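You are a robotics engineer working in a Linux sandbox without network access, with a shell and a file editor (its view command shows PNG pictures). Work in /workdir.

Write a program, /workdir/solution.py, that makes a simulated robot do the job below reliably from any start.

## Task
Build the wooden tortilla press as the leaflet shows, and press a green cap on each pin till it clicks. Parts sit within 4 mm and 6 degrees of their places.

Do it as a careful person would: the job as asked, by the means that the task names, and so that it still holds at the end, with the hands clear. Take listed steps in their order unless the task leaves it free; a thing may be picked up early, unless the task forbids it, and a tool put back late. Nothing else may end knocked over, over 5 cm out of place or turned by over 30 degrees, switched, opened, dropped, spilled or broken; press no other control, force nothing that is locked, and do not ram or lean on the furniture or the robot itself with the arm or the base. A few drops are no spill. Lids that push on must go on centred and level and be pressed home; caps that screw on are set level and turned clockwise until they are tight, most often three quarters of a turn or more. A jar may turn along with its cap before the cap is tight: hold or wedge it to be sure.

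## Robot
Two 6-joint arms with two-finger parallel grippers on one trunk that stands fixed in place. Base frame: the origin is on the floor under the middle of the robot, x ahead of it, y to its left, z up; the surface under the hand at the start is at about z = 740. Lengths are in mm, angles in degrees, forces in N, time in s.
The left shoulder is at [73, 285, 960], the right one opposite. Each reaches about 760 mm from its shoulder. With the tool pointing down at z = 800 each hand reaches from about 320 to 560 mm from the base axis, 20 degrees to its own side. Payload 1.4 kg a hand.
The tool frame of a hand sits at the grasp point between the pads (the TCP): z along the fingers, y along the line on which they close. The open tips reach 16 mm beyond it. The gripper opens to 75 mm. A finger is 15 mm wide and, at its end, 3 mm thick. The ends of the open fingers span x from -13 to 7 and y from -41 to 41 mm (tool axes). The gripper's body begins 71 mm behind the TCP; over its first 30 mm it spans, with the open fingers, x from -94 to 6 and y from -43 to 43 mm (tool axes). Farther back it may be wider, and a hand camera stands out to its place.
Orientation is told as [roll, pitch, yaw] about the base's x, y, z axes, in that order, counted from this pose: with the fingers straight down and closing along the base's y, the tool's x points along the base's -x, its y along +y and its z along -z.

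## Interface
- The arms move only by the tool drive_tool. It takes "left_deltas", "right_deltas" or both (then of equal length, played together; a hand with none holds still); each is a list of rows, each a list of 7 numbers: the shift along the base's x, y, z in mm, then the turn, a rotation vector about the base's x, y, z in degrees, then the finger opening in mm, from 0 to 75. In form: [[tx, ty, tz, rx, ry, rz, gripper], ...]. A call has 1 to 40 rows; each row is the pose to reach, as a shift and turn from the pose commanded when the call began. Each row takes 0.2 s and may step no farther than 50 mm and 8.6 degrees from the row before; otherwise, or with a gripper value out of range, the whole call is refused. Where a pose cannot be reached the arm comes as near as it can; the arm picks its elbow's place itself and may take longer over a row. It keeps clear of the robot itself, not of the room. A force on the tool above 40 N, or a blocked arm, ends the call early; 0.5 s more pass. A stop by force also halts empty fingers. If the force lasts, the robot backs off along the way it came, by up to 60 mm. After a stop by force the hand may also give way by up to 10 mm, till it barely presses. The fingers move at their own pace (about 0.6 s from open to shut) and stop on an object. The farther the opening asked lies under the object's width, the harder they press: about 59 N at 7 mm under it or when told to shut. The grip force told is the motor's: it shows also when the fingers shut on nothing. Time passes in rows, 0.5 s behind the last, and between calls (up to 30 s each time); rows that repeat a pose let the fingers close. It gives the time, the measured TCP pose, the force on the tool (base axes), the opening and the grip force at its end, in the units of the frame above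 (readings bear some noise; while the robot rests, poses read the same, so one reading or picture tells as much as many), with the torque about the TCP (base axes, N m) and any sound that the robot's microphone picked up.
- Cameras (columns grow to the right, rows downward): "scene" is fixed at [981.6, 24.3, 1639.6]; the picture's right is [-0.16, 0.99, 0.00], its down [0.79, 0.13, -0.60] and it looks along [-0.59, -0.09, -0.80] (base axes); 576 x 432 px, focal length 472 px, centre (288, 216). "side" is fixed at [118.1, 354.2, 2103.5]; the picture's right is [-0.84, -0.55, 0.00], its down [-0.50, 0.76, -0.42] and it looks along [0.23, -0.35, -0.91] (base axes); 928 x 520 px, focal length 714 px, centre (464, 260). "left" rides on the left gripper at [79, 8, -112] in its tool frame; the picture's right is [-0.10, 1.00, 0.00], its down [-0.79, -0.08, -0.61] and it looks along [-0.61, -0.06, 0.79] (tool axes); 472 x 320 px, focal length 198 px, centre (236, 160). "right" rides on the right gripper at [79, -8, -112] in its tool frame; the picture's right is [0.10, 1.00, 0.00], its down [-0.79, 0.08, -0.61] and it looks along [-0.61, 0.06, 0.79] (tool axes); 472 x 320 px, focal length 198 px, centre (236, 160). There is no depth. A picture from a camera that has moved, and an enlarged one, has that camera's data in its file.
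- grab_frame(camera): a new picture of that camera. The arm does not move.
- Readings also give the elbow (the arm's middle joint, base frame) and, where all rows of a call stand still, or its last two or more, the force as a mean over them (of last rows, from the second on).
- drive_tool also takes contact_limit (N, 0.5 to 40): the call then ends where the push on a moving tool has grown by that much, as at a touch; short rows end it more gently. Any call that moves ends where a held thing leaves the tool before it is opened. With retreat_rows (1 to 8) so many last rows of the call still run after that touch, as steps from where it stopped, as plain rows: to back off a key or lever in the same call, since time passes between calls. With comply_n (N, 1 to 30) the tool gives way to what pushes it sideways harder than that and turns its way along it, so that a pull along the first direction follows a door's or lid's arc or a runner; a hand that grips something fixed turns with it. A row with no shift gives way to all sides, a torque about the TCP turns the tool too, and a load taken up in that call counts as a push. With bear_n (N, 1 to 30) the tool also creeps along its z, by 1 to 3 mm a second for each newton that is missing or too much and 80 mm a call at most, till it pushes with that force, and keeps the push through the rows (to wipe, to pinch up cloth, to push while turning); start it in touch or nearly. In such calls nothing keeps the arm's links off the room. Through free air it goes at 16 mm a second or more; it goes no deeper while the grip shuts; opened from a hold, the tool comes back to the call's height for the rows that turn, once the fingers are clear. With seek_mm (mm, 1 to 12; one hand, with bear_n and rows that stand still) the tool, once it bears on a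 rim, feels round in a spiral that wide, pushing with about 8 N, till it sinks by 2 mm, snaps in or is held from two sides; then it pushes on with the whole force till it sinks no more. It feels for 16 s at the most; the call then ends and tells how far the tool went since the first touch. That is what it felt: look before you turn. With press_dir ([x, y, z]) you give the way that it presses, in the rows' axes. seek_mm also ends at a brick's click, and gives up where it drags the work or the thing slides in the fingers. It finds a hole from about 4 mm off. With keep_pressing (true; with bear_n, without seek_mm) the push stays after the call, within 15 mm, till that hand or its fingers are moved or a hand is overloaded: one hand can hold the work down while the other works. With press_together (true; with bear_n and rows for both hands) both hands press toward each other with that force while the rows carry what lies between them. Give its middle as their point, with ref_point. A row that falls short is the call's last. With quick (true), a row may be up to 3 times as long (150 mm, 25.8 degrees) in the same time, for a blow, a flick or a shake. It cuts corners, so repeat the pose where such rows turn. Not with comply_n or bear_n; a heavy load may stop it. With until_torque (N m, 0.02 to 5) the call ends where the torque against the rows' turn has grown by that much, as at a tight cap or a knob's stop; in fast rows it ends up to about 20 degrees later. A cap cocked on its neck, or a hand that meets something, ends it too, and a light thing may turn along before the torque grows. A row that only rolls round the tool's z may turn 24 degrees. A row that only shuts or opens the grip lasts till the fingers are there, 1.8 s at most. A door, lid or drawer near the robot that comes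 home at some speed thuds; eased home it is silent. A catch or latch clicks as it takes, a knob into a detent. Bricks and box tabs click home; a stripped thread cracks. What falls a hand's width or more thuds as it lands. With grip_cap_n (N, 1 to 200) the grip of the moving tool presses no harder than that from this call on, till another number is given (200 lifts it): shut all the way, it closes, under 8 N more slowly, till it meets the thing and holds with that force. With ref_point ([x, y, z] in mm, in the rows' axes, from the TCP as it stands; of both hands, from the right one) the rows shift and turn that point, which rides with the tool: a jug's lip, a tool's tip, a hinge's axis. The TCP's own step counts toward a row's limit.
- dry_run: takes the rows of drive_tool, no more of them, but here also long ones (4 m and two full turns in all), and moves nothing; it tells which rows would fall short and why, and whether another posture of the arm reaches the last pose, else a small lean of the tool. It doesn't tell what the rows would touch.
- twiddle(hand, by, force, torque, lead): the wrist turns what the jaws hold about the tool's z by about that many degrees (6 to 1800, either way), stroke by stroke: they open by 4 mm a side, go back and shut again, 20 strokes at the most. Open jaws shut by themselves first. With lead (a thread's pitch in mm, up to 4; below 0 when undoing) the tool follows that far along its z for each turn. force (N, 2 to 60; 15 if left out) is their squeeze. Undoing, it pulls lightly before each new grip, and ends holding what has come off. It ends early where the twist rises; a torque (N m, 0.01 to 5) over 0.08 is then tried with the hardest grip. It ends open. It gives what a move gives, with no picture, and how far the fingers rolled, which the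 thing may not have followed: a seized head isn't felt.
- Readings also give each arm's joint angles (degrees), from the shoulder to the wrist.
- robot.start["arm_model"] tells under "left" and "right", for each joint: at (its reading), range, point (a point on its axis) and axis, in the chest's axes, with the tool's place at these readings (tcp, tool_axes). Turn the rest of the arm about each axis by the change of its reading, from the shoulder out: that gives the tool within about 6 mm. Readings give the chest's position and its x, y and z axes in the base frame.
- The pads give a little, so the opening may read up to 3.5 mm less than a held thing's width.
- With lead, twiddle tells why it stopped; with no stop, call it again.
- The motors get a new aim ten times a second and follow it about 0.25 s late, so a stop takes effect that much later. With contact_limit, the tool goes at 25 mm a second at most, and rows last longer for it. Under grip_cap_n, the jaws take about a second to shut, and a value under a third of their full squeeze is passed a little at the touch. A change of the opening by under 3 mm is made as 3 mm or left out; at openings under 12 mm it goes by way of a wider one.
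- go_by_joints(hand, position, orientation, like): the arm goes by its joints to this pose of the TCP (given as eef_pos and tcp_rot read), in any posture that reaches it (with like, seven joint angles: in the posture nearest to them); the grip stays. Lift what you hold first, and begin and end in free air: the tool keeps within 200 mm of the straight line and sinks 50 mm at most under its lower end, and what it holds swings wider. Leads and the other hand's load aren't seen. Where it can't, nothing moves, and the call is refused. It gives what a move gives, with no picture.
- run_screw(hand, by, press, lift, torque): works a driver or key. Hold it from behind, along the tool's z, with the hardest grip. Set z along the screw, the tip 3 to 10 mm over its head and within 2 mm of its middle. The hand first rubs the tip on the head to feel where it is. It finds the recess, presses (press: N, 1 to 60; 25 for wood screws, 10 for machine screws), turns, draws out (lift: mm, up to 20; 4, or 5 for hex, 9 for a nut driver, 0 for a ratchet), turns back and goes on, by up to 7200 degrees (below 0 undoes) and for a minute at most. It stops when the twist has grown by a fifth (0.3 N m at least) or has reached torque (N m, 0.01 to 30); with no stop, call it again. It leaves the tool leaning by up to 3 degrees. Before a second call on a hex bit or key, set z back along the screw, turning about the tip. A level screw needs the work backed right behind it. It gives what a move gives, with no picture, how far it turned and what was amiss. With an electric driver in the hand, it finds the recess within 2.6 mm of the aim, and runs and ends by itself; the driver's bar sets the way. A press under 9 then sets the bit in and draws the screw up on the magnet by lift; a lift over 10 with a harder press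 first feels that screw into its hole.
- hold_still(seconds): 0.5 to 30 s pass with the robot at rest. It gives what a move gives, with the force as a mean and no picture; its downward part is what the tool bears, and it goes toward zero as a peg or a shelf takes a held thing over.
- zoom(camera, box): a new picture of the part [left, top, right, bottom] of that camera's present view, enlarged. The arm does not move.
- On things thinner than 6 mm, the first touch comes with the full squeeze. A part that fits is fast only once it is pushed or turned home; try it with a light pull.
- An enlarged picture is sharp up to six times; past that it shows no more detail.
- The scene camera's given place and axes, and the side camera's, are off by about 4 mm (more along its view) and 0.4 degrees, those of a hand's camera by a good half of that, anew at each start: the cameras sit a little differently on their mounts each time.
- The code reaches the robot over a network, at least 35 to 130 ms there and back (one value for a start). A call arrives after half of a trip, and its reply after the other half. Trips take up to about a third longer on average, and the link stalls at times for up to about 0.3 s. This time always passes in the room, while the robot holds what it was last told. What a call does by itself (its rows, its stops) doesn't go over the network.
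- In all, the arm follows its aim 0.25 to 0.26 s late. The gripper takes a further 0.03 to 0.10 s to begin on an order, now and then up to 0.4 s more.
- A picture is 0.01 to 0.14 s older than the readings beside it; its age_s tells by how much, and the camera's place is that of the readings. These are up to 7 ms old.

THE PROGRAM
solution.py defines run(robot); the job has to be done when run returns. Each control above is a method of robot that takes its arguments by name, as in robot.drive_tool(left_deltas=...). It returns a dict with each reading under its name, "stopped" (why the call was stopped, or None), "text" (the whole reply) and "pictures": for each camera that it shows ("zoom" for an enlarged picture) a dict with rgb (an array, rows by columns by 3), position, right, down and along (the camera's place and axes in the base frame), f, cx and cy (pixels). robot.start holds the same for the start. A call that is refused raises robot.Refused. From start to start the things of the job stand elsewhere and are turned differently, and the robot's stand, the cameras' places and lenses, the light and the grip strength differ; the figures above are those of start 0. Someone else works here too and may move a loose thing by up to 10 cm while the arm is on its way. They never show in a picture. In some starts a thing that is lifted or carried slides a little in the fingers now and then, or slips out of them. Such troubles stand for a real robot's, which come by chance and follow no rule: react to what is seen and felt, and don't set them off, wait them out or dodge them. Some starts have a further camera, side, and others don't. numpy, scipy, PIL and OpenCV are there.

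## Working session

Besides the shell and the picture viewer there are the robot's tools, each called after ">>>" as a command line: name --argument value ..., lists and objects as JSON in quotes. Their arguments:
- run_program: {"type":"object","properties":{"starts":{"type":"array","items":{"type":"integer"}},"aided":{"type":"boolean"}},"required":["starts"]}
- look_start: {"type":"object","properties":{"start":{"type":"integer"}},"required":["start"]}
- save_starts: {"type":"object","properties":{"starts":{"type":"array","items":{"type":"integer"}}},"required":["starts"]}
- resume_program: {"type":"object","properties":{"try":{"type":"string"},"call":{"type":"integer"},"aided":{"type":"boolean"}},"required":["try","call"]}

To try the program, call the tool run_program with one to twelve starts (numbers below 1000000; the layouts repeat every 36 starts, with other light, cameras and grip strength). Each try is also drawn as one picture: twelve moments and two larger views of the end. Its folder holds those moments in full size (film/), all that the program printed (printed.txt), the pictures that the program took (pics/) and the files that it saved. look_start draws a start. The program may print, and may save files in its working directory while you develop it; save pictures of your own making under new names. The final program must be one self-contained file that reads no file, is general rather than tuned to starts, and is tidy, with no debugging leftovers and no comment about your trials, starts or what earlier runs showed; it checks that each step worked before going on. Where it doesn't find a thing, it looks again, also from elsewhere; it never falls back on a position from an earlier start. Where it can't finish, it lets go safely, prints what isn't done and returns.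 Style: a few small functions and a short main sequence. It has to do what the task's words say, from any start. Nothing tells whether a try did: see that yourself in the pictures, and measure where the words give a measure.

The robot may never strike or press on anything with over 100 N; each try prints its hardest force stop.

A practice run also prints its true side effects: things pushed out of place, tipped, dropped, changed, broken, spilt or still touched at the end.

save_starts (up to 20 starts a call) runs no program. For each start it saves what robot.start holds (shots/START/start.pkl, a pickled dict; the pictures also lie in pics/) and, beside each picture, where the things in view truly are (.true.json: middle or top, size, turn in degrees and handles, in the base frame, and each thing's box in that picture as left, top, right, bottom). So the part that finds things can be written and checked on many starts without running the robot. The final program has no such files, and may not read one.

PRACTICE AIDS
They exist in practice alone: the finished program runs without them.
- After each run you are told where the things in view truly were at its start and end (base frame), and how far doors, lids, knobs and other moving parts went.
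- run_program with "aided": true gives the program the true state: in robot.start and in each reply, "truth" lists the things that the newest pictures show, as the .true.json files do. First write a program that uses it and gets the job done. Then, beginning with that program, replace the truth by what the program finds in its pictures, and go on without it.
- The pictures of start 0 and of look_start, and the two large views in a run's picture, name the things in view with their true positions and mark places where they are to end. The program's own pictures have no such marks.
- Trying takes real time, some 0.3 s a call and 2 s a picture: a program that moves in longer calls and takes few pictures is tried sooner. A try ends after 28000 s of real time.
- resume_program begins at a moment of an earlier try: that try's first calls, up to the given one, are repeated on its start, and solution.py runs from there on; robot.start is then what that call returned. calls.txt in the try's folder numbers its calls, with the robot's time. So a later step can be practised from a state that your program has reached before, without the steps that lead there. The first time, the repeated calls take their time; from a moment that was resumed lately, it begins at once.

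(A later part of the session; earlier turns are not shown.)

```bash
cd /workdir && cat lib/h_find.py lib/i_survey.py
```

```text
# ---------------------------------------------------------------- finding things

WAYS = np.vstack([Z, spin(Z, np.arange(8) * 22.5)[:, :3, 0]])
CONVINCING, CERTAIN = 0.57, 0.7  # the merits from which a find counts, and from which it needs no second look
SIDES = Z, Z - X, Z + X, Z - Y, Z + Y
FLIPS = pose(turn=[0 * X, 180 * Z, 180 * Y, 180 * X])


def likeness(colours, hue):
    """How well colours match a hue, which is given by the logarithms of red and of blue over green."""
    logs = np.log(colours + 12)
    return np.exp(-0.5 * sum(((logs[..., k] - logs[..., 1] - mean) / width) ** 2 for k, (mean, width) in zip((0, 2), hue)))


def clue_maps(view, known, hue, blur):
    """For each pixel, how clearly an unexplained edge runs by along each of the WAYS, and how well the hue fits."""
    unexplained = np.ones(view.size[::-1], np.float32)
    for body in known:
        _, pixels, _, normals, _, _ = outline(view, body, visible_edges(view, body, known, 3))
        lines = np.stack([pixels + normals[:, ::-1] * (-k, k) for k in (-2.5, 2.5)], 1)
        cv2.polylines(unexplained, list(np.int32(lines)), False, 0, 3)
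    columns, rows = np.meshgrid(*(np.float32(np.arange(n) - c) for n, c in zip(view.size, view.centre)))
    normals = [(rows * z - view.f * y, view.f * x - columns * z) for x, y, z in (WAYS @ view.camera.T[:3, :3]).tolist()]
    maps = [edges - 0.7 * cv2.blur(edges, (int(12 * blur),) * 2) for edges in edge_maps(view, normals, blur, unexplained)]
    return np.dstack(maps + [likeness(view.image, hue)])


def free_depth(view, pixels, bodies):
    """How far the view reaches at each pixel before it meets one of the bodies."""
    blocks = grid(*(np.arange(2, n + 2, 4) for n in view.size))
    ends = carry(view.camera.T, np.c_[(blocks - view.centre) / view.f, np.ones(len(blocks))])
    depths = first_hit(view.camera.T[:3, 3], ends, bodies + view.blockers, 1).reshape(-1, (view.size[1] + 3) // 4)
    return depths[pixels[:, 0] // 4, pixels[:, 1] // 4]


def evidence(views, known, hue, cells, size):
    """For each cell of space, the mean clues from those views in which nothing hides it."""
    total, count = np.zeros((len(cells), len(WAYS) + 1), np.float32), np.full((len(cells), 1), 0.5, np.float32)
    for view in views:
        pixels, depth = view.project(cells)
        seen = np.flatnonzero(view.holds(pixels, depth, 2))
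        pixels = pixels[seen].astype(int)
        clear = depth[seen] < free_depth(view, pixels, known) + 2 * size
        if clear.any():
            maps = clue_maps(view, known, hue, 0.5 * size * view.f / np.median(depth[seen]))
            total[seen[clear]] += maps[pixels[clear, 1], pixels[clear, 0]]
            count[seen[clear]] += 1
    return total / count


def floor_under(points, bodies):
    """The height of the highest of the bodies at each point's place."""
    floor = np.full(len(points), -np.inf)
    for body in bodies:
        local = carry(inv(body.T), points)[:, :2]
        for low, high in body.shape.boxes:
            inside = ((local > low[:2]) & (local < high[:2])).all(1)
            floor[inside] = np.maximum(floor[inside], body.T[2, 3] + high[2])
    return floor


def sunk(shape, T, bodies, depth):
    return bool(clearance([Body('', shape, T[None])], bodies)[0] < -depth)


def candidates(views, known, thing, rests, places, size, most):
    """The poses, among the resting poses at the places, that the views bear out best."""
    shape = thing.shape
    chosen = np.unique(np.c_[shape.points // (3 * size), shape.edge], axis=0, return_index=True)[1]
    chosen = chosen[::len(chosen) // 70 + 1]
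    ways = np.abs(shape.along[chosen] @ rests[:, :3, :3].swapaxes(1, 2) @ WAYS.T).argmax(-1)
    ways = np.c_[ways, np.full((len(rests), len(shape.core)), len(WAYS))]
    points = np.round(carry(rests, np.vstack([shape.points[chosen], shape.core])) / size).astype(int)
    steps = np.round(places / size).astype(int)
    low, high = steps.min(0) + points.min((0, 1)), steps.max(0) + points.max((0, 1)) + 1
    cells = (np.indices(high - low).reshape(3, -1).T + low) * size
    clues, strides = evidence(views, known, thing.hue, cells, size).T.ravel(), np.cumprod([1, *(high - low)[:0:-1]])[::-1]
    starts, scores = (steps - low) @ strides, []
    for shifts in points @ strides + ways * len(cells):
        edges, hues = (sum(clues[starts + k] for k in some) / len(some) for some in np.split(shifts, [len(chosen)]))
        scores.append(edges * (hues + 0.1))
    scores = np.array(scores)
    found = []
    while len(found) < most and scores.max() > 0:
        rest, place = np.unravel_index(scores.argmax(), scores.shape)
        T = moved(rests[rest], places[place])
        alike = np.sum(np.abs(np.sum(rests * rests[rest], 1)[:, :3]), 1) > 2.85
        near = (np.abs((places - places[place]) @ T[:3, :3]) < 2.2 * size + 0.15 * shape.half).all(1)
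        scores[np.ix_(alike, near)] = -1
        found += [T] * (not sunk(shape, T, known, 5))
    return found


def hole_signs(view, body, solids):
    """Up to 1 for each of the body's holes that the view shows; below 0 where it shows a plain face instead."""
    marks, signs = body.shape.points[body.shape.flat], 0
    for side in np.unique(np.sign(marks[:, 0])):
        rim = marks[np.sign(marks[:, 0]) == side]
        points = carry(body.T, np.vstack([rim.mean(0) + size * (rim - rim.mean(0)) for size in (0.45, 1.6)]))
        pixels, depth = view.project(points)
        if view.holds(pixels, depth).all() and (first_hit(view.camera.T[:3, 3], points, solids + view.blockers, 0.3) > 1).all():
            inside, around = np.median(np.log(view.image[tuple(pixels[:, ::-1].astype(int).T)] + 12).reshape(2, -1, 3), 1)
            clearness = np.clip(np.sqrt(np.linalg.eigvalsh(np.cov(pixels.T))[0] + 1e-6) / 2 - 0.4, 0, 1)
            signs += clearness * min(np.abs(inside - around).max() / 0.22 - 0.8, 1)
    return signs


def audition(views, known, part, T, leeway, loose=True):
    """Fits a copy of the part, starting from T; returns how well it does, and the copy."""
    axes = np.kron(np.eye(2), T[:3, :3])
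    trial = Body(part.name, part.shape, T, axes.T @ leeway @ axes)
    share, count = agreement(fit(views, [trial], [trial], known + [trial], (1, 0.4, 0.15, 0.05)), trial)
    merit = share * count / (count + 20) + 0.15 * np.tanh(sum(hole_signs(view, trial, known + [trial]) for view in views))
    core, hues = carry(trial.T, part.shape.core), [0]
    for view in views:
        pixels, depth = view.project(core)
        seen = view.holds(pixels, depth) & (first_hit(view.camera.T[:3, 3], core, known + view.blockers, 1) > 1)
        hues.extend(likeness(view.image[tuple(pixels[seen, ::-1].astype(int).T)], part.hue))
    return merit * min(1, 0.5 + np.mean(hues)) * (not (loose and sunk(part.shape, moved(trial.T, 3 * Z), known, 3))), trial


def find(rig, part, views, middle, reach):
    """The likeliest pose of the part within reach of the middle, its merit, and its lead over the part turned round."""
    known, size = [rig.stage] + [other for other in rig.placed() if other is not part], part.grain
    places = middle * (1, 1, 0) + grid(*(np.arange(-r, r, size) for r in reach), [0])
    places[:, 2] = floor_under(places, [rig.stage] + rig.furniture)
    places, trials = places[np.isfinite(places[:, 2])], [(0, Body(part.name, None, pose(middle)))]
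    trials += [audition(views, known, part, T, spread(4, 4), loose=False) for T in part.hunches]
    for rests, leeway in ((part.rests, spread((size, size, 1), (1, 1, 8))), (part.leans, spread(6, 8))):
        turned = (spin(Z, np.arange(0, 360, part.yaw_step))[:, None] @ rests).reshape(-1, 4, 4)
        if len(places) and (rests is part.rests or best_of(trials)[0] < CERTAIN):
            guesses = candidates(views, known, part, turned, places, size, part.guesses)
            trials += [audition(views, known, part, T, leeway) for T in guesses]
            for changes, leaders in ((FLIPS[1::2], 5), (part.slides, 1), (FLIPS, 1)):
                starts = [trial.T for _, trial in sorted(trials, key=lambda trial: -trial[0])[:leaders]]
                trials += [audition(views, known, part, T @ change, leeway) for T in starts for change in changes]
    merit, best = best_of(trials)
    rivals = [m for m, t in trials[-len(FLIPS):] if norm(carry(t.T - best.T, part.shape.hole)) > 10]
    note(part.name, np.array([t[0] for t in trials]), max(rivals, default=0))
    return best, merit, merit - max(rivals, default=0)


def best_of(trials):
    return max(trials, key=lambda trial: trial[0])


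def locate(rig, part, middle, reach, views=(), sides=SIDES):
    """Looks for the part, in the views and then from one side after the other, till it is found."""
    views, focus, span = list(views), middle, 2 * min(*reach, 170) + 2 * part.shape.half.max()
    for side in [None] * bool(views) + list(sides):
        if side is not None:
            views += overview(rig, focus, span, max(200, 0.9 * span), side) + fixed_views(rig, focus, span)
        best, merit, lead = find(rig, part, views, middle, reach)
        if merit > CONVINCING:
            part.local, part.cov, part.unsure = best.local, best.cov, lead < 0.11 or merit < CERTAIN
            return
        if merit > 0.4:
            focus = best.T[:3, 3]


def make_sure(rig, part):
    """Looks at a part from close by, and for its hole from either end, till it is clear how it lies."""
    views, part.hunches = [], [part.T]
    for T in part.T @ FLIPS:
        hole = carry(T, part.shape.hole)[0]
        views += overview(rig, hole, 130, 200, 1.1 * Z - T[:3, 0]) + fixed_views(rig, hole, 130)
        best, merit, lead = find(rig, part, views, part.T[:3, 3], (16, 16))
        if merit > CONVINCING and lead > 0.09:
            break
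    part.local, part.cov, part.unsure = best.local if merit > CONVINCING else None, best.cov, False


def sound_out(rig, arm, views, part):
    """Unless the hand's views bear out where its camera is thought to be, searches round about for a better pose."""
    marks = [rig.stage] + [other for other in rig.placed() if other.fitted or (other is part and not arm.held)]
    camera, trials, doubt = arm.camera, [], arm.camera.cov
    for size in range(40):
        step = RANDOM.multivariate_normal(np.zeros(6), size / 12 * (doubt + spread(3, 0.3)))
        camera.local, camera.cov = nudge(arm.expected, step), doubt + (size > 0) * spread(1.5, 0.2)
        agreed = np.concatenate([[0], *fit(views, marks, [camera], [rig.stage] + rig.placed()).values()])
        trials.append(((agreed - 0.5).sum() - norm(gap(arm.expected, camera.local)) - 15 * (size > 0), camera.local))
        if not size and agreed.mean() > 0.74 and np.diag(doubt).max() < 1.5:
            break
    best = best_of(trials)[1]
    if len(trials) > 1: note('  sounded', gap(arm.expected, best), np.sqrt(np.diag(doubt)), trials[0][0], best_of(trials)[0], len(agreed))
    arm.expect(best)


def backing(found, part, camera):
    """The part's agreement with all views, or with those of the camera if that is clearly less."""
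    share, count = agreement(found, part)
    near, seen = agreement({key: piece for key, piece in found.items() if key[0].camera is camera}, part)
    return min(share, near + 0.05 + (seen < 40)), count


def remeasure(rig, arm, part, doubt, point=None, hosts=()):
    """Measures the part anew from close by, with the parts that are to take it; tells whether it is there."""
    span, point = (60 + 2 * part.shape.half.max(), part.T[:3, 3]) if point is None else (110, point)
    views = [rig.snap(arm.camera), rig.snap(arm.camera, point, span)] + fixed_views(rig, point, span)
    sound_out(rig, arm, views[:2], part)
    before, part.cov = part.local, part.cov + doubt
    share, count = backing(observe(rig, views, [part, *hosts]), part, arm.camera)
    note('  confirm', part.name, share, count, gap(before, part.local), np.sqrt(np.diag(part.cov)))
    hidden = count < 25 and arm.held is part
    if share < 0.72 and not hidden:
        trials = [(share + 0.04, part.local)]
        while len(trials) < (12 if best_of(trials)[0] > 0.76 else 60):
            step = RANDOM.multivariate_normal(np.zeros(6), (4 + len(trials) / 6) * doubt)
            part.local, part.cov = nudge(before, step), 3 * doubt
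            share, count = agreement(fit(views, [part], [part], [rig.stage] + rig.placed()), part)
            trials.append((share * (count > 25), part.local))
        part.local, part.cov = best_of(trials)[1], doubt
        share, count = backing(observe(rig, views, [part, *hosts]), part, arm.camera)
        note('  again', part.name, share, count, gap(before, part.local), np.array([t[0] for t in trials]))
    if share < 0.6 or count < 25:
        part.local, part.cov = before, doubt
    return hidden or part.local is not before


def confirm(rig, arm, part, *details):
    if not remeasure(rig, arm, part, *details):
        raise Setback(f'the {part.name} is not where it should be')


TABLE = (-260, -900, -100), (600, 500, -12)
LAUNDRY = ((-200, -700, -12), (22, -478, 32)), ((100, -700, -12), (280, -475, 42))
KEEP_OUT = ((-260, -700, 0), (200, 450, 105)), ((130, -400, 0), (500, 400, 140)), ((220, -400, 0), (500, 400, 260))


def find_stage(rig):
    """Finds the board and the bed with the fixed cameras, and places these cameras by them."""
    places, yaws = grid(np.arange(300, 700, 6), np.arange(-400, 400, 6), [752]), spin(Z, np.arange(-8, 9, 1.5))
    for swing in (0, -35, 20):
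        rig.drive({arm: steps(arm, arm.aim, PARKED + (swing, 0, 0, 0, 0, 0)) for arm in rig.arms})
        views, trials = [rig.snap(camera) for camera in rig.fixed], []
        for view in views:
            for T in candidates([view], [], rig.stage, yaws, places, 6, 3):
                trial = Body('stage', rig.stage.shape, T, spread((6, 6, 3), (0.4, 0.4, 1)))
                share, count = agreement(fit([view], [trial], [trial]), trial)
                trials.append(((share - 0.45) * count, pose([*trial.T[:2, 3], 752], rotvec(trial.T) * Z)))
        merit, rig.stage.local = best_of(trials)
        if merit > 30:
            middle = rig.stage.T[:3, 3]
            rig.fixed = [v.camera for v in views if take_bearings(rig, [v, rig.snap(v.camera, middle, 400)])]
            rig.table, rig.laundry = rig.furniture = [Body('', Shape(boxes, pitch=999), rig.stage.T) for boxes in ([TABLE], LAUNDRY)]
            return
    raise Setback('the press bed is not to be seen')


def survey(rig):
    """Views of the whole work place."""
    spots = carry(rig.stage.T, [(-60, -250, 0), (-60, 0, 0), (-60, 250, 0)])
    views = [rig.snap(camera, spot, 520) for camera in rig.fixed for spot in spots]
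    for arm, spots in ((rig.right, [(0, -100), (-130, -130), (-130, -370), (100, -400), (120, -150)]),
                       (rig.left, [(0, 60), (-140, 120), (0, 290), (130, 60)])):
        for x, y in spots:
            views += overview(rig, carry(rig.stage.T, [(x, y, 20)])[0], 250, arms=[arm])
        park(rig, arm)
    return views


def find_parts(rig):
    """Finds the parts whose places are not known, keeping high above them, then settles which way round they lie."""
    def missing():
        return [part for part in rig.parts if part.local is None]

    views, rig.keep_out = [], [Body('anything', Shape(KEEP_OUT, pitch=999), rig.stage.T)]
    try:
        for part in missing():
            if part.hunches:
                locate(rig, part, part.hunches[0][:3, 3], (140, 140), sides=SIDES[:3])
        for sides in ((), SIDES[:1], SIDES[1:]):
            views += survey(rig) if missing() else []
            for part in missing():
                middle, reach = ((260, 0, 0), (100, 250)) if part.name == 'leaflet' else ((0, -50, 0), (240, 480))
                locate(rig, part, carry(rig.stage.T, [middle])[0], reach, views, sides)
    finally:
        rig.keep_out = []
    for part in rig.placed():
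        if part.unsure and not missing():
            make_sure(rig, part)
    if lost := missing():
        rig.parts.sort(key=lambda part: part not in lost)
        for part in rig.parts:
            if not part.fitted and not rig.holder(part):
                part.local, part.hunches = None, []
        raise Setback(f'the {lost[0].name} is not to be found')
```

```bash
cd /workdir && cat lib/j_plan.py lib/k_jobs.py
```

```text
# ---------------------------------------------------------------- planning

BACK = pose(-45 * Z)  # where the tool stands before it takes hold and after it lets go
LIFT = 45 * Z
HARDEST_PUSH = 28
SLACK = 13  # by which the fingers open wider than what they take
# tool poses that point away from the shoulder, with a corner of the fingertips at the origin
POKES = spin(Z, np.array([0, 0, 180])) @ spin(Y, np.array([142, 134, 212])) @ pose([(-7, 0, -16), (-7, 0, -16), (7, 0, -16)])


@dataclasses.dataclass
class Move:
    """A part is taken with a grip and brought to a pose, which is its seat or a place to change hands.

    With a skew the hand comes turned by that angle, and the closing fingers swing the part round.
    """
    cost: float
    part: Part
    arm: Arm
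    grip: np.ndarray
    width: float
    skew: float
    target: np.ndarray
    final: bool


def swung(poses, centres, angle):
    """The pose(s) turned about the vertical through the centre(s)."""
    return pose(centres) @ spin(Z, angle) @ pose(-centres) @ poses


def skewed(tools, angle):
    return swung(tools, (tools @ PINCH)[..., :3, 3], angle)


def opening(width, skew=0):
    return float(min(75, width + SLACK + 0.85 * abs(skew)))


def reach_costs(rig, tools, floors, ways_out):
    """For each pose of a part, each arm and each grip: how hard it is to hold it there, to come and to go."""
    corners = np.vstack([grid(*box.T) for box in gripper_shape(40).boxes])
    possible = (tools[..., 2, :3] @ corners.T).min(-1) + tools[..., 2, 3] > floors[:, None]
    costs = np.full((len(tools), 2, tools.shape[1]), np.inf)
    for side, arm in enumerate(rig.arms):
        stages = tools, tools @ BACK, moved(tools, ways_out[:, None])
        costs[:, side][possible] = sum(strain(arm.solve(T[possible])) for T in stages) / 2
    return costs


def push_costs(arm, tools, point, force):
    """How far the soft joints must aim beyond each tool pose to push with the force at the point; infinite if too far."""
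    q, costs = arm.solve(tools), np.full(tools.shape[:-2], np.inf)
    reached = np.isfinite(strain(q))
    if reached.any():
        aims = q[reached] + arm.give(q[reached], force, inv(tools[reached]) @ pose(point))
        possible = np.minimum(aims - LOWER - (0, 0, 15, 0, 0, 0), UPPER - aims).min(-1) > 3
        costs[reached] = np.where(possible, norm((arm.ideal_tool(aims) - tools[reached])[:, :3, 3], axis=1) / 50, np.inf)
    return costs


def crowding(rig, arm, part, tool, width, way_out, skew=0):
    """A cost that rises as the room for the arm runs out when it holds the part with the tool at that pose."""
    things = [thing for thing in rig.things() if thing is not part]
    shut = arm.solve(moved(tool, np.outer((0, 0.2, 0.5, 1), way_out))), width
    wide = arm.solve(np.array([tool, tool @ pose(-20 * Z), tool @ BACK])), opening(width, skew)
    room = min(min(clearance(arm.solids(*way), things).min(),
                   room_from_robot(arm, *way).min() / 2 + (1.5 if arm.held is part else -0.5)) for way in (shut, wide))
    if skew:
        room = min(room, clearance(arm.solids(*wide), [part]).min() - 1)
        if not lies_free(rig, part, swung(part.T, (tool @ PINCH)[:3, 3], skew)):
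            return np.inf
    return 1.5 / (room + 1) if room > -0.3 else np.inf


def hindrance(rig, job, arm, tool, width):
    """A cost for a hand that waits before the job's place where it cannot see its fingertips, or bars the other arm."""
    hit = first_hit((tool @ arm.mount)[:3, 3], (tool @ PINCH)[None, :3, 3], [part for part in rig.parts if part.fitted], -4)
    room = clearance(job.helpers, arm.solids(arm.solve(tool), width), 27.0).max() if job.helpers else 27
    return 6 * (hit[0] < 1) + 2 * (27 - room)


def lies_free(rig, part, T):
    return not sunk(part.shape, T, [rig.stage] + [other for other in rig.placed() if other is not part], 3)


def resting_places(rig, part, turns, count):
    """Poses in which the part can be put down on the board or the bed, clear of the rest."""
    holder, draw = rig.holder(part), np.random.default_rng(rig.setbacks)
    upside = -holder.grasp()[2, :3] if holder else part.T[2, :3]
    rests = [max(rest @ turns, key=lambda T: T[2, :3] @ upside) for rest in part.rests]
    places = carry(rig.stage.T, draw.uniform((-190, -370, 0), (70, 370, 0), (4000, 3)))
    places[:, 2] = floor_under(places, [rig.stage])
    poses = pose(places, np.outer(draw.uniform(0, 360, 4000), Z)) @ draw.choice(rests, 4000)
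    feet = carry(poses, part.shape.middle + part.shape.half * grid(*[(-0.7, 0.7)] * 3))
    poses = poses[(np.abs(floor_under(feet.reshape(-1, 3), [rig.stage]).reshape(-1, 8) - places[:, 2:]) < 1).all(1)]
    poses = poses[clearance([Body('', part.shape, moved(poses, 6 * Z))], [rig.stage]) > 5]
    return poses[clearance([Body('', part.shape, poses)], [p for p in rig.placed() if p is not part]) > 12][:count]


def cheapest_chain(costs, seats):
    """The cheapest list of (pose, arm, grip) from the first pose to a seat, by way of the other poses."""
    onward = np.where(seats, 0, np.inf)
    for _ in range(3):
        carried = (costs + onward[:, None, None]).min(0)
        onward = np.where(seats, 0, 3 + (costs + carried).min((1, 2)))
        onward[0] = np.inf
    carried, chain, at = (costs + onward[:, None, None]).min(0), [], 0
    while not seats[at] and np.isfinite((costs[at] + carried).min()) and len(chain) < 8:
        side, grip = np.unravel_index((costs[at] + carried).argmin(), carried.shape)
        chain += [(at, side, grip), (at := (costs[:, side, grip] + onward).argmin(), side, grip)]
    return chain if seats[at] else []


def plan(rig, part, job, stopovers, skew):
    """The first move of the cheapest way to bring the part to its seat, with so many places to change hands at."""
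    holder, seats = rig.holder(part), job.seats(rig)
    grips, widths = part.grips, part.widths
    extras = part.costs + np.random.default_rng(rig.setbacks).uniform(0, 0.4 * rig.setbacks, len(grips))
    if holder:
        grips, widths, extras = np.r_[grips, [inv(holder.grasp()) @ pose(-2.5 * Z)]], np.r_[widths, holder.width], np.r_[extras, 0]
    poses = np.concatenate([[part.T], seats, resting_places(rig, part, job.turns, stopovers)])
    is_seat = np.isin(np.arange(len(poses)) - 1, range(len(seats)))
    tools, floors = poses[:, None] @ grips, floor_under(poses[:, :3, 3], [rig.stage] + rig.furniture)
    ways_out = np.where(is_seat[:, None], job.way_out(rig, poses), LIFT)
    tools[0], floors[0], ways_out[0] = skewed(tools[0], skew), -np.inf, job.lift(rig, part)
    costs, checked = reach_costs(rig, tools, floors, ways_out) + extras / 2 + 0.5, set()
    costs[is_seat] += job.left(rig, seats)[:, None, None] / 7
    if job.name == 'cap':
        side = int(job.place[1] < 0)
        costs[is_seat, side] += push_costs(rig.arms[side], tools[is_seat], seats[0, :3, 3], HARDEST_PUSH * job.way)
        costs[is_seat, 1 - side] = np.inf
    if holder:
        checked.add(start := (0, rig.arms.index(holder), len(grips) - 1))
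        costs[0], costs[start] = np.inf, 0
    while len(checked) < 800 and (chain := cheapest_chain(costs, is_seat)):
        if checked.issuperset(chain):
            at, side, grip = chain[1]
            cost = sum(costs[link] + 1.5 for link in chain) + abs(skew) / 8
            note('plan', part.name, cost, skew, [(int(a), int(s), int(g)) for a, s, g in chain], len(checked))
            return Move(cost, part, rig.arms[side], grips[grip], widths[grip], skew, poses[at], is_seat[at])
        for at, side, grip in set(chain) - checked:
            costs[at, side, grip] += crowding(rig, rig.arms[side], part, tools[at, grip], widths[grip], ways_out[at],
                                              skew * (at == 0)) - 0.5
            if is_seat[at] and np.isfinite(costs[at, side, grip]):
                costs[at, side, grip] += hindrance(rig, job, rig.arms[side], moved(tools[at, grip], ways_out[at]), widths[grip])
        checked.update(chain)
    return None


def best_move(rig, parts, job):
    """The cheapest first move for any of the parts: direct if that is easy, with a skew if nothing else will do."""
    for stopovers, skews in ((0, [0]), (300, [0]), (300, [-15, 15, -25, 25]), (300, [-35, 35, -43, 43])):
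        moves = [move for part in parts for skew in skews if (move := plan(rig, part, job, stopovers, skew))]
        best = min(moves, key=lambda move: move.cost, default=None)
        if best and (stopovers or best.cost < 7 + 2 * abs(job.way[0])):
            return best
    return None


def best_drag(rig, posts, job):
    """For posts that no grip can take: the arm, the post, the tool's pose in its hole, and the shift that helps most."""
    offers = []
    for arm, post, heading, length in itertools.product(rig.arms, posts, np.arange(0, 360, 30), (30, 50)):
        start, shift = post.T, length * spin(Z, heading)[:3, 0]
        hole = carry(start, post.shape.hole)[0] + 7 * Z
        x, y, _ = hole - arm.stand[:3, 3]
        tools = pose(hole, np.arctan2(y, x) / RAD * Z) @ POKES
        tools = [T for T in tools if np.isfinite(strain(arm.solve(np.array([T, moved(T, shift), T @ BACK])))).all()
                 and crowding(rig, arm, post, T, 0, shift) < np.inf]
        if tools and abs(start[2, 0]) > 0.8 and lies_free(rig, post, moved(start, shift)):
            post.local = moved(start, shift)
            move = best_move(rig, [post], job)
            offers.append((-move.cost if move else RANDOM.random() - 99, arm, post, inv(start) @ tools[0], shift))
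            post.local = start
    if not offers:
        raise Setback(f'no way to take the {job.name}')
    return best_of(offers)[1:]


# ---------------------------------------------------------------- the steps of the leaflet

@dataclasses.dataclass
class Job:
    """One part's place in the press, in the bed's frame."""
    name: str
    place: tuple
    turns: np.ndarray  # the turns that leave the part as it was
    way: np.ndarray  # along which it goes in
    depth: float  # how far it goes from first touch to its place
    lead: tuple  # its point that goes in first
    leeway: tuple  # how far it may be off its place, in mm and degrees
    hosts: tuple = ()  # the jobs whose parts take this one
    helpers: tuple = ()  # the other arm's solids, at each of the postures in which it can help
    part: Part = None

    def seat(self, rig):
        shifts = [carry(host.part.T - rig.stage.T @ pose(host.place), host.part.shape.hole)[0] for host in self.hosts]
        return moved(rig.stage.T @ pose(self.place), sum(shifts, STILL) / max(1, len(shifts)))

    def supports(self, rig):
        """The parts that take this one, taken to be nearer their seats till measured anew; a pin may roll and slide out."""
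        for host in self.hosts:
            seat, slack = host.seat(rig), np.abs(host.way) * X
            miss = gap(seat, host.part.T)
            host.part.local = nudge(seat, miss * (1 + np.r_[slack * (miss[0] < 0), slack]) / 2)
            host.part.cov = spread(0.55 + 0.6 * slack, 0.7 + 2 * slack)
        return [host.part for host in self.hosts]

    def seats(self, rig):
        """Poses at which the hand may let go; a pin may be left short of its place, to be pushed home by its head."""
        if not self.way[0]:
            return self.seat(rig) @ self.turns
        shorts = np.outer((3, 17) if self.name == 'pin' else [3], -self.way)
        return (self.seat(rig) @ pose(shorts[:, None], np.outer(np.arange(0, 360, 15), X))).reshape(-1, 4, 4)

    def left(self, rig, poses):
        """How far a part at the pose(s) still has to go in."""
        return (self.seat(rig) - poses)[..., :3, 3] @ rig.stage.T[:3, :3] @ self.way

    def way_out(self, rig, poses):
        return np.multiply.outer(self.left(rig, poses) - self.depth - 12, rig.stage.T[:3, :3] @ self.way)

    def lift(self, rig, part):
        """The shift that frees a part once it is gripped."""
        return self.way_out(rig, part.T) if self.engages(rig, part) else LIFT

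    def nearest_turn(self, rig, part):
        return self.turns[norm(gap(self.seat(rig), part.T @ self.turns)[:, 3:], axis=1).argmin()]

    def miss(self, rig, part):
        """Shift and turn from the place to the part."""
        return gap(self.seat(rig), part.T @ self.nearest_turn(rig, part)) * (1, 1, 1, 1 - abs(self.way[0]), 1, 1)

    def candidates(self, rig):
        loose = [part for part in rig.placed() if part.name == self.name and not part.fitted]
        return [part for part in loose if rig.holder(part) or self.engages(rig, part)] or loose

    def check(self, rig):
        """Whether the step is done: a part sits free in the place, or a cap has clicked onto its pin."""
        for part in self.candidates(rig) if self.part is None else ():
            sits = (np.abs(self.miss(rig, part)) <= self.leeway).all()
            if self.engages(rig, part): note('  miss', self.name, self.miss(rig, part))
            if not rig.holder(part) and (rig.clicked() and self.engages(rig, part) if self.name == 'cap' else sits):
                self.part, part.fitted, part.local = part, True, part.T @ self.nearest_turn(rig, part)
        return self.part is not None

    def engages(self, rig, part):
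        miss = self.miss(rig, part)
        return norm(np.cross(miss[:3], self.way)) < 10 and abs(miss[:3] @ self.way) < self.depth and norm(miss[3:]) < 15


def leaflet_steps():
    half, eighth = spin(Z, np.array([0, 180])), spin(X, np.arange(0, 360, 45))
    posts = [Job(name, (x, y, 4.2 + height / 2), half, -Z, 23.8, (0, 0, -height / 2), (2.5, 2.5, 1.5, 4, 4, 4))
             for x in (21.8, -21.8) for name, y, height in (('tall post', -112, 99.8), ('short post', 112, 74.6))]
    tall, short = posts[::2], posts[1::2]
    lid = Job('lid', (0, 0, 28), half[:1], -Z, 29.3, (0, 112, 33.6), (2.5, 2.2, 2.2, 2, 2, 2), short)
    lever = Job('lever', (0, 11.5, 86), spin(Y, np.array([0, 180])), -Z, 30, (0, -123.5, 0), (2.5, 2.2, 2.2, 2, 4, 2), tall)
    pins = [Job('pin', (-0.8, y, z), eighth, X, 72, (44, 0, 0), (3, 3, 3, 5, 5, 5), hosts)
            for y, z, hosts in ((112, 61.3, short), (-112, 86.3, tall))]
    caps = [Job('cap', (40.2, *pin.place[1:]), eighth, -X, 12.3, (-9.3, 0, 0), pin.leeway, [pin]) for pin in pins[::-1]]
    return [*posts, lid, pins[0], lever, pins[1], *caps]
```

```bash
cd /workdir && cat lib/l_handle.py lib/m_cap.py
```

```text
# ---------------------------------------------------------------- handling

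def slippage(arm):
    """How far the held part may have slid and swung between the fingers."""
    axes = np.kron(np.eye(2), arm.grasp()[:3, :3])
    return axes.T @ spread((2.5, 0.7, 2.5), (0.8, 4, 0.8)) @ axes


def pick(rig, move, way_out):
    arm, part = move.arm, move.part
    park(rig, rig.other(arm))
    arm.grip, rig.busy = opening(move.width, move.skew), part
    travel(rig, arm, arm.solve(skewed(part.T @ move.grip, move.skew) @ BACK))
    confirm(rig, arm, part, spread(2.5, 2.5))
    tool = skewed(part.T @ move.grip, move.skew)
    settle(rig, arm, tool @ BACK, HERE, (6, 3, 15, 4, 4, 4))
    glide(rig, arm, tool)
    settle(rig, arm, tool, HERE, (1.5, 1.2, 1.2, 1.5, 1.5, 1.5))
    note('  arrive', gap(tool, arm.tool))
    set_grip(rig, arm, 0)
    note('  width', arm.width)
    if abs(arm.width - move.width) > 4:
        raise Setback(f'the fingers missed the {part.name}')
    part.local = arm.tool @ inv(nudge(move.grip, gap(tool, arm.tool) * (1, 0, 1, 0, 1, 0)))
    part.attach(arm.camera)
    arm.held, part.cov = part, spread(1, 0.7)
    glide(rig, arm, moved(arm.tool, way_out), pace=7)
    confirm(rig, arm, part, slippage(arm) * (1 + abs(move.skew) / 10))


def release(rig, arm):
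    """Lets the support take what the hand holds, opens the fingers and draws them back."""
    part, arm.held = arm.held, None
    rig.drive({arm: np.linspace(arm.aim, arm.q, 3)[1:]})
    if part:
        part.attach(None)
    tool = arm.tool
    if arm.grip == 0:
        set_grip(rig, arm, arm.width + SLACK * (arm.width > 3) + 0.1)
    glide(rig, arm, tool @ BACK)


def put_down(rig, arm, target):
    part = arm.held
    travel(rig, arm, arm.solve(moved(target, 25 * Z) @ inv(arm.grasp())))
    confirm(rig, arm, part, slippage(arm))
    glide(rig, arm, moved(target, 3 * Z), arm.grasp())
    settle(rig, arm, moved(target, 3 * Z), arm.grasp(), (3, 3, 3, 1, 1, 1))
    glide(rig, arm, moved(part.T, (target[2, 3] - part.T[2, 3] - 1.5) * Z), arm.grasp(), pace=2)
    release(rig, arm)
    confirm(rig, arm, part, spread(2, 2))


def drag(rig, arm, post, tool, shift):
    """Draws a lying post along with a fingertip in its hole."""
    park(rig, rig.other(arm))
    arm.grip, rig.busy = 0.0, post
    travel(rig, arm, arm.solve(post.T @ tool @ BACK))
    confirm(rig, arm, post, spread(2.5, 2.5))
    hole = post.T @ tool @ PINCH
    glide(rig, arm, moved(hole, 4 * Z), PINCH)
    settle(rig, arm, moved(hole, 3 * Z), PINCH, [1.5] * 6)
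    glide(rig, arm, hole, PINCH, -4 * Z, 1)
    glide(rig, arm, moved(hole, shift), PINCH, 1.6 * unit(shift) - 4 * Z, 3)
    post.local = moved(post.T, ((arm.tool @ PINCH - hole)[:3, 3]) * (1, 1, 0))
    glide(rig, arm, arm.tool @ BACK)
    confirm(rig, arm, post, spread(4, 8))


def bring(rig, job):
    """Takes a part to the job's place, changing the grip on the way where that is needed."""
    parts = job.candidates(rig)
    for _ in range(8):
        move = best_move(rig, parts, job)
        if move is None:
            drag(rig, *best_drag(rig, [part for part in parts if 'post' in part.name and not rig.holder(part)], job))
            continue
        parts = [move.part]
        if not move.arm.held:
            pick(rig, move, job.lift(rig, move.part))
        elif move.final:
            return move
        else:
            put_down(rig, move.arm, move.target)
    raise Setback(f'no good grip on the {job.name}')


class Fitting:
    """A held part on its way into a job's place; its tip is the point that goes in first."""

    def __init__(self, rig, job, move):
        self.rig, self.arm, self.job = rig, move.arm, job
        self.turn = pose(turn=rotvec(inv(job.seat(rig)) @ move.target))
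        self.way, self.long = rig.stage.T[:3, :3] @ job.way, move.part.shape.half.max() > 80
        self.within = np.r_[0.6 + 0.9 * np.abs(job.way), [0.45 if self.long else 1] * 3]

    def goal(self, left):
        return moved(self.job.seat(self.rig) @ self.turn @ pose(self.job.lead), -left * self.way)

    def tip(self):
        return self.arm.grasp() @ pose(self.job.lead)

    def offset(self):
        return (self.goal(0) - self.arm.tool @ self.tip())[:3, 3]

    def left(self):
        return self.offset() @ self.way

    def hover(self):
        travel(self.rig, self.arm, self.arm.solve(self.goal(self.job.depth + 12) @ inv(self.tip())))

    def look(self, doubt):
        confirm(self.rig, self.arm, self.arm.held, doubt, self.goal(self.job.depth)[:3, 3], self.job.supports(self.rig))

    def advance(self, aside, force, end):
        """Goes on in short steps till the part is in or catches."""
        while (before := self.left()) > end:
            target = moved(self.goal(max(before - 7.5, -0.5 if self.long else -1.5)), aside)
            if before > self.job.depth - 1:
                creep(self.rig, self.arm, target, self.tip(), self.within, force)
            else:
                glide(self.rig, self.arm, target, self.tip(), force, 2)
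            if self.long and before > self.job.depth - 6:
                self.look(slippage(self.arm) / 4)
            note('    step', gap(self.goal(0), self.arm.tool @ self.tip()))
            if before - self.left() < min(2, before - end) or norm(np.cross(self.offset(), self.way)) > 3.5:
                return

    def sideways(self):
        """How far a long part, which nothing guides lengthwise, is off its place."""
        if self.long:
            self.look(slippage(self.arm) / 4)
        note('    sideways', self.offset())
        return self.long * abs(self.offset() @ self.rig.stage.T[:3, 1])

    def insert(self, end, tries):
        """Lines the part up and slides it in till that much is left; where it catches, backs off, looks and tries again."""
        rig, arm, left = self.rig, self.arm, self.job.depth
        self.look(slippage(arm))
        for stalls in range(tries):
            ahead = np.clip(left, 0, self.job.depth) + (4 if self.long else 2.7)
            glide(rig, arm, self.goal(ahead), self.tip(), pace=3)
            self.look(slippage(arm) / 9)
            aside = np.cross(self.way, RANDOM.normal(0, 0.2 * min(stalls, 5), 3)) * (left > 3.5)
            settle(rig, arm, moved(self.goal(ahead), aside), self.tip(), self.within)
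            note('  lined up', gap(self.goal(0), arm.tool @ self.tip()), aside)
            self.advance(aside, self.way * min(stalls, 5) * (ahead < self.job.depth and not self.long), end)
            if (left := self.left()) < end + 1.5 and self.sideways() < 1.3 + 0.08 * stalls:
                return
        raise Setback(f'the {arm.held.name} does not go in')


# ---------------------------------------------------------------- pushing hard

DEEP_GRIPS = grips(Y, X, 20, [-44 * X], range(-50, 51, 10), 12) + grips(Y, -Z, 20, [-41 * X], range(-40, 41, 10), 5)
HEAD_GRIPS = all_round(DEEP_GRIPS, X, 10), all_round(grips(Y, -Z, 20, [-41 * X], range(-50, 51, 5), 3), X, 5)
RACK_GRIPS = grips(X, -Z, 44, np.outer((-110, -70, -15, 0, 15), Y), range(-60, 61, 10), 10)
NEARER = np.array([-50, -66, 0])  # where the board goes when the right arm cannot reach the far pin


def firm_holds(rig, arm, part, ways, force):
    """Those ways to grip a part for which the arm has room and reach; first come the best for a push with the force."""
    holds, width = np.array([way[0] for way in ways]), ways[0][1]
    tools = part.T @ holds
    costs = push_costs(arm, tools, part.T[:3, 3], force) + strain(arm.solve(tools)) + strain(arm.solve(tools @ BACK))
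    for k in np.argsort(costs)[:np.isfinite(costs).sum()]:
        if crowding(rig, arm, part, tools[k], width, STILL) < 0.7 + 0.3 * rig.setbacks:
            yield holds[k]


def pin_holds(rig, arm, pin):
    for ways in HEAD_GRIPS:
        yield from firm_holds(rig, arm, pin, ways, HARDEST_PUSH * rig.stage.T[:3, 0])


def take_hold(rig, arm, tool, width):
    """Eases the open fingers round a thing that must not be disturbed, and shuts them."""
    glide(rig, arm, tool @ pose(-18 * Z))
    settle(rig, arm, tool @ pose(-18 * Z), HERE, (1.5, 1.5, 2, 2, 2, 2))
    glide(rig, arm, tool, pace=3)
    settle(rig, arm, tool, HERE, (1.5, 1, 1.5, 2, 2, 2))
    set_grip(rig, arm, 0)
    note('  width', arm.width, gap(tool, arm.tool))
    if abs(arm.width - width) > 4:
        raise Setback('the fingers missed their hold')


def pulse(force):
    return np.interp((1, 2, 3, 4, 4, 4, 4, 3, 2, 1, 0), (0, 4), (min(force, 8), force))


def push(rig, forces, *hands):
    """Has the hands, each given by its arm, posture, way to push and tip, push with one force after the other."""
    aims = {arm: q + arm.give(q, np.outer(forces, way), tip) for arm, q, way, tip in hands}
    rig.drive({arm: np.clip(path, LOWER + 3, UPPER - 3) for arm, path in aims.items()})


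def follow_board(rig, most):
    """Measures where the board has got to, by that shift at most; what stands on it has come along."""
    stage, before, trials = rig.stage, rig.stage.T, []
    riders = [part for part in rig.placed() if not rig.holder(part) and floor_under(part.T[None, :3, 3], [stage])[0] > 0]
    views = [rig.snap(camera, before[:3, 3], 600) for camera in rig.fixed]
    for shift in np.linspace(most, STILL, 1 + int(norm(most) / 8)):
        stage.local, stage.cov = moved(before, shift), spread((7, 7, 0.01), (0.01, 0.01, 1.5))
        trials.append((agreement(fit(views, [stage], [stage], [stage] + rig.placed()), stage)[0], stage.local))
    stage.local = best_of(trials)[1]
    note('  board', gap(rig.table.T, stage.T), most, best_of(trials)[0])
    for part in riders:
        part.local = stage.T @ inv(before) @ part.T


def take_rack(rig, way):
    """Grips the board's rack with the fingers trailing, so that a pull that way keeps them on it; returns arm and hold."""
    rack, offers = Body('rack', None, rig.stage.T @ pose((45, -210, 13.8))), []
    for arm in rig.arms:
        for hold in firm_holds(rig, arm, rack, RACK_GRIPS, HARDEST_PUSH * way):
            postures = arm.solve(moved(tool := rack.T @ hold, np.outer((0, 40, 80, 100), way)))
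            if np.isfinite(strain(postures)).all() and clearance(arm.solids(postures, 44), [rig.laundry]).min() > 25:
                offers.append((hold[1, 3] / 600 - tool[:3, 2] @ way, arm, tool))
    if not offers:
        raise Setback('no way to take the board')
    _, arm, tool = best_of(offers)
    note('rack', arm.name, inv(rack.T) @ tool[:, 3], tool[:3, 2])
    park(rig, rig.other(arm))
    arm.grip = opening(44)
    travel(rig, arm, arm.solve(tool @ BACK))
    observe(rig, [rig.snap(arm.camera), rig.snap(arm.camera, tool[:3, 3], 250)])
    take_hold(rig, arm, tool, 35)
    return arm, inv(rig.stage.T) @ tool


def slide_board(rig, shift):
    """Draws the work board along in short tugs, till it lies that far from where it was at first."""
    def to_go():
        return carry(rig.table.T, [shift])[0] - rig.stage.T[:3, 3]

    if norm(to_go()) < 28:
        return
    way, force, step = unit(to_go()), 15, 0
    arm, hold = take_rack(rig, way)
    while (left := to_go() @ way) > max(6, step / 2) and force < HARDEST_PUSH + 6:
        before = arm.tool
        try:
            push(rig, pulse(force), (arm, arm.solve(moved(rig.stage.T @ hold, 8 * way - 2 * Z)), way, HERE))
        finally:
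            follow_board(rig, (arm.tool - before)[:3, 3] * (1, 1, 0))
        note('  slide', force, left, gap(rig.stage.T @ hold, arm.tool))
        step = left - to_go() @ way
        force += 1.5 * (step < 4)
    release(rig, arm)
    follow_board(rig, STILL)


def make_room(rig, job):
    """Notes where the hand can be that backs a cap's pin, after sliding the board nearer if such places are few."""
    arm, pin = rig.arms[job.place[1] > 0], job.hosts[0].part
    if arm is rig.right and len(list(pin_holds(rig, arm, pin))) < 12:
        slide_board(rig, NEARER)
    if not (holds := list(pin_holds(rig, arm, pin))):
        raise Setback('no way to back the pin')
    job.helpers = arm.solids(arm.solve(pin.T @ holds), opening(20))


def brace(rig, job, pin, arms):
    """Takes the job's pin by its head from the front, and slides it home; returns the arm, and the pin's pose in it."""
    for arm, hold in ((arm, hold) for arm in arms for hold in pin_holds(rig, arm, pin)):
        postures = arm.solve(pin.T @ hold @ np.array([HERE, BACK]))
        if clearance(arm.solids(postures, opening(20)), rig.other(arm).solids()).min() > 25:
            break
    else:
        raise Setback('no way to back the pin')
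    arm.grip = opening(20)
    note('brace', arm.name, (pin.T @ hold)[:3, 2], (pin.T @ hold)[:3, 1], postures[0])
    travel(rig, arm, postures[1])
    confirm(rig, arm, pin, spread(1.5, 1.5))
    take_hold(rig, arm, pin.T @ hold, 20)
    tip = inv(arm.tool) @ pin.T
    glide(rig, arm, moved(pin.T, rig.stage.T[:3, 0] * (3 + job.left(rig, pin.T))), tip, pace=2)
    pin.local = arm.tool @ tip
    return arm, tip


def press(fitting, other, backing):
    """Gives cap and pin ever harder pushes against each other till the cap clicks, and eases off again."""
    rig, arm, backer = fitting.rig, fitting.arm, (other, other.solve(other.tool), -1.05 * fitting.way, backing)

    def squeeze(forces):
        push(rig, forces, (arm, arm.solve(fitting.goal(fitting.left()) @ inv(fitting.tip())), fitting.way, fitting.tip()), backer)
        note('    push', max(forces), gap(fitting.goal(0), arm.tool @ fitting.tip()), rig.clicked())

    for force in range(4, HARDEST_PUSH + 5, 2):
        squeeze(pulse(force))
        if rig.clicked():
            break
    squeeze((6, 4, 2, 0))
    if not rig.clicked():
        raise Setback('the cap does not click')
```

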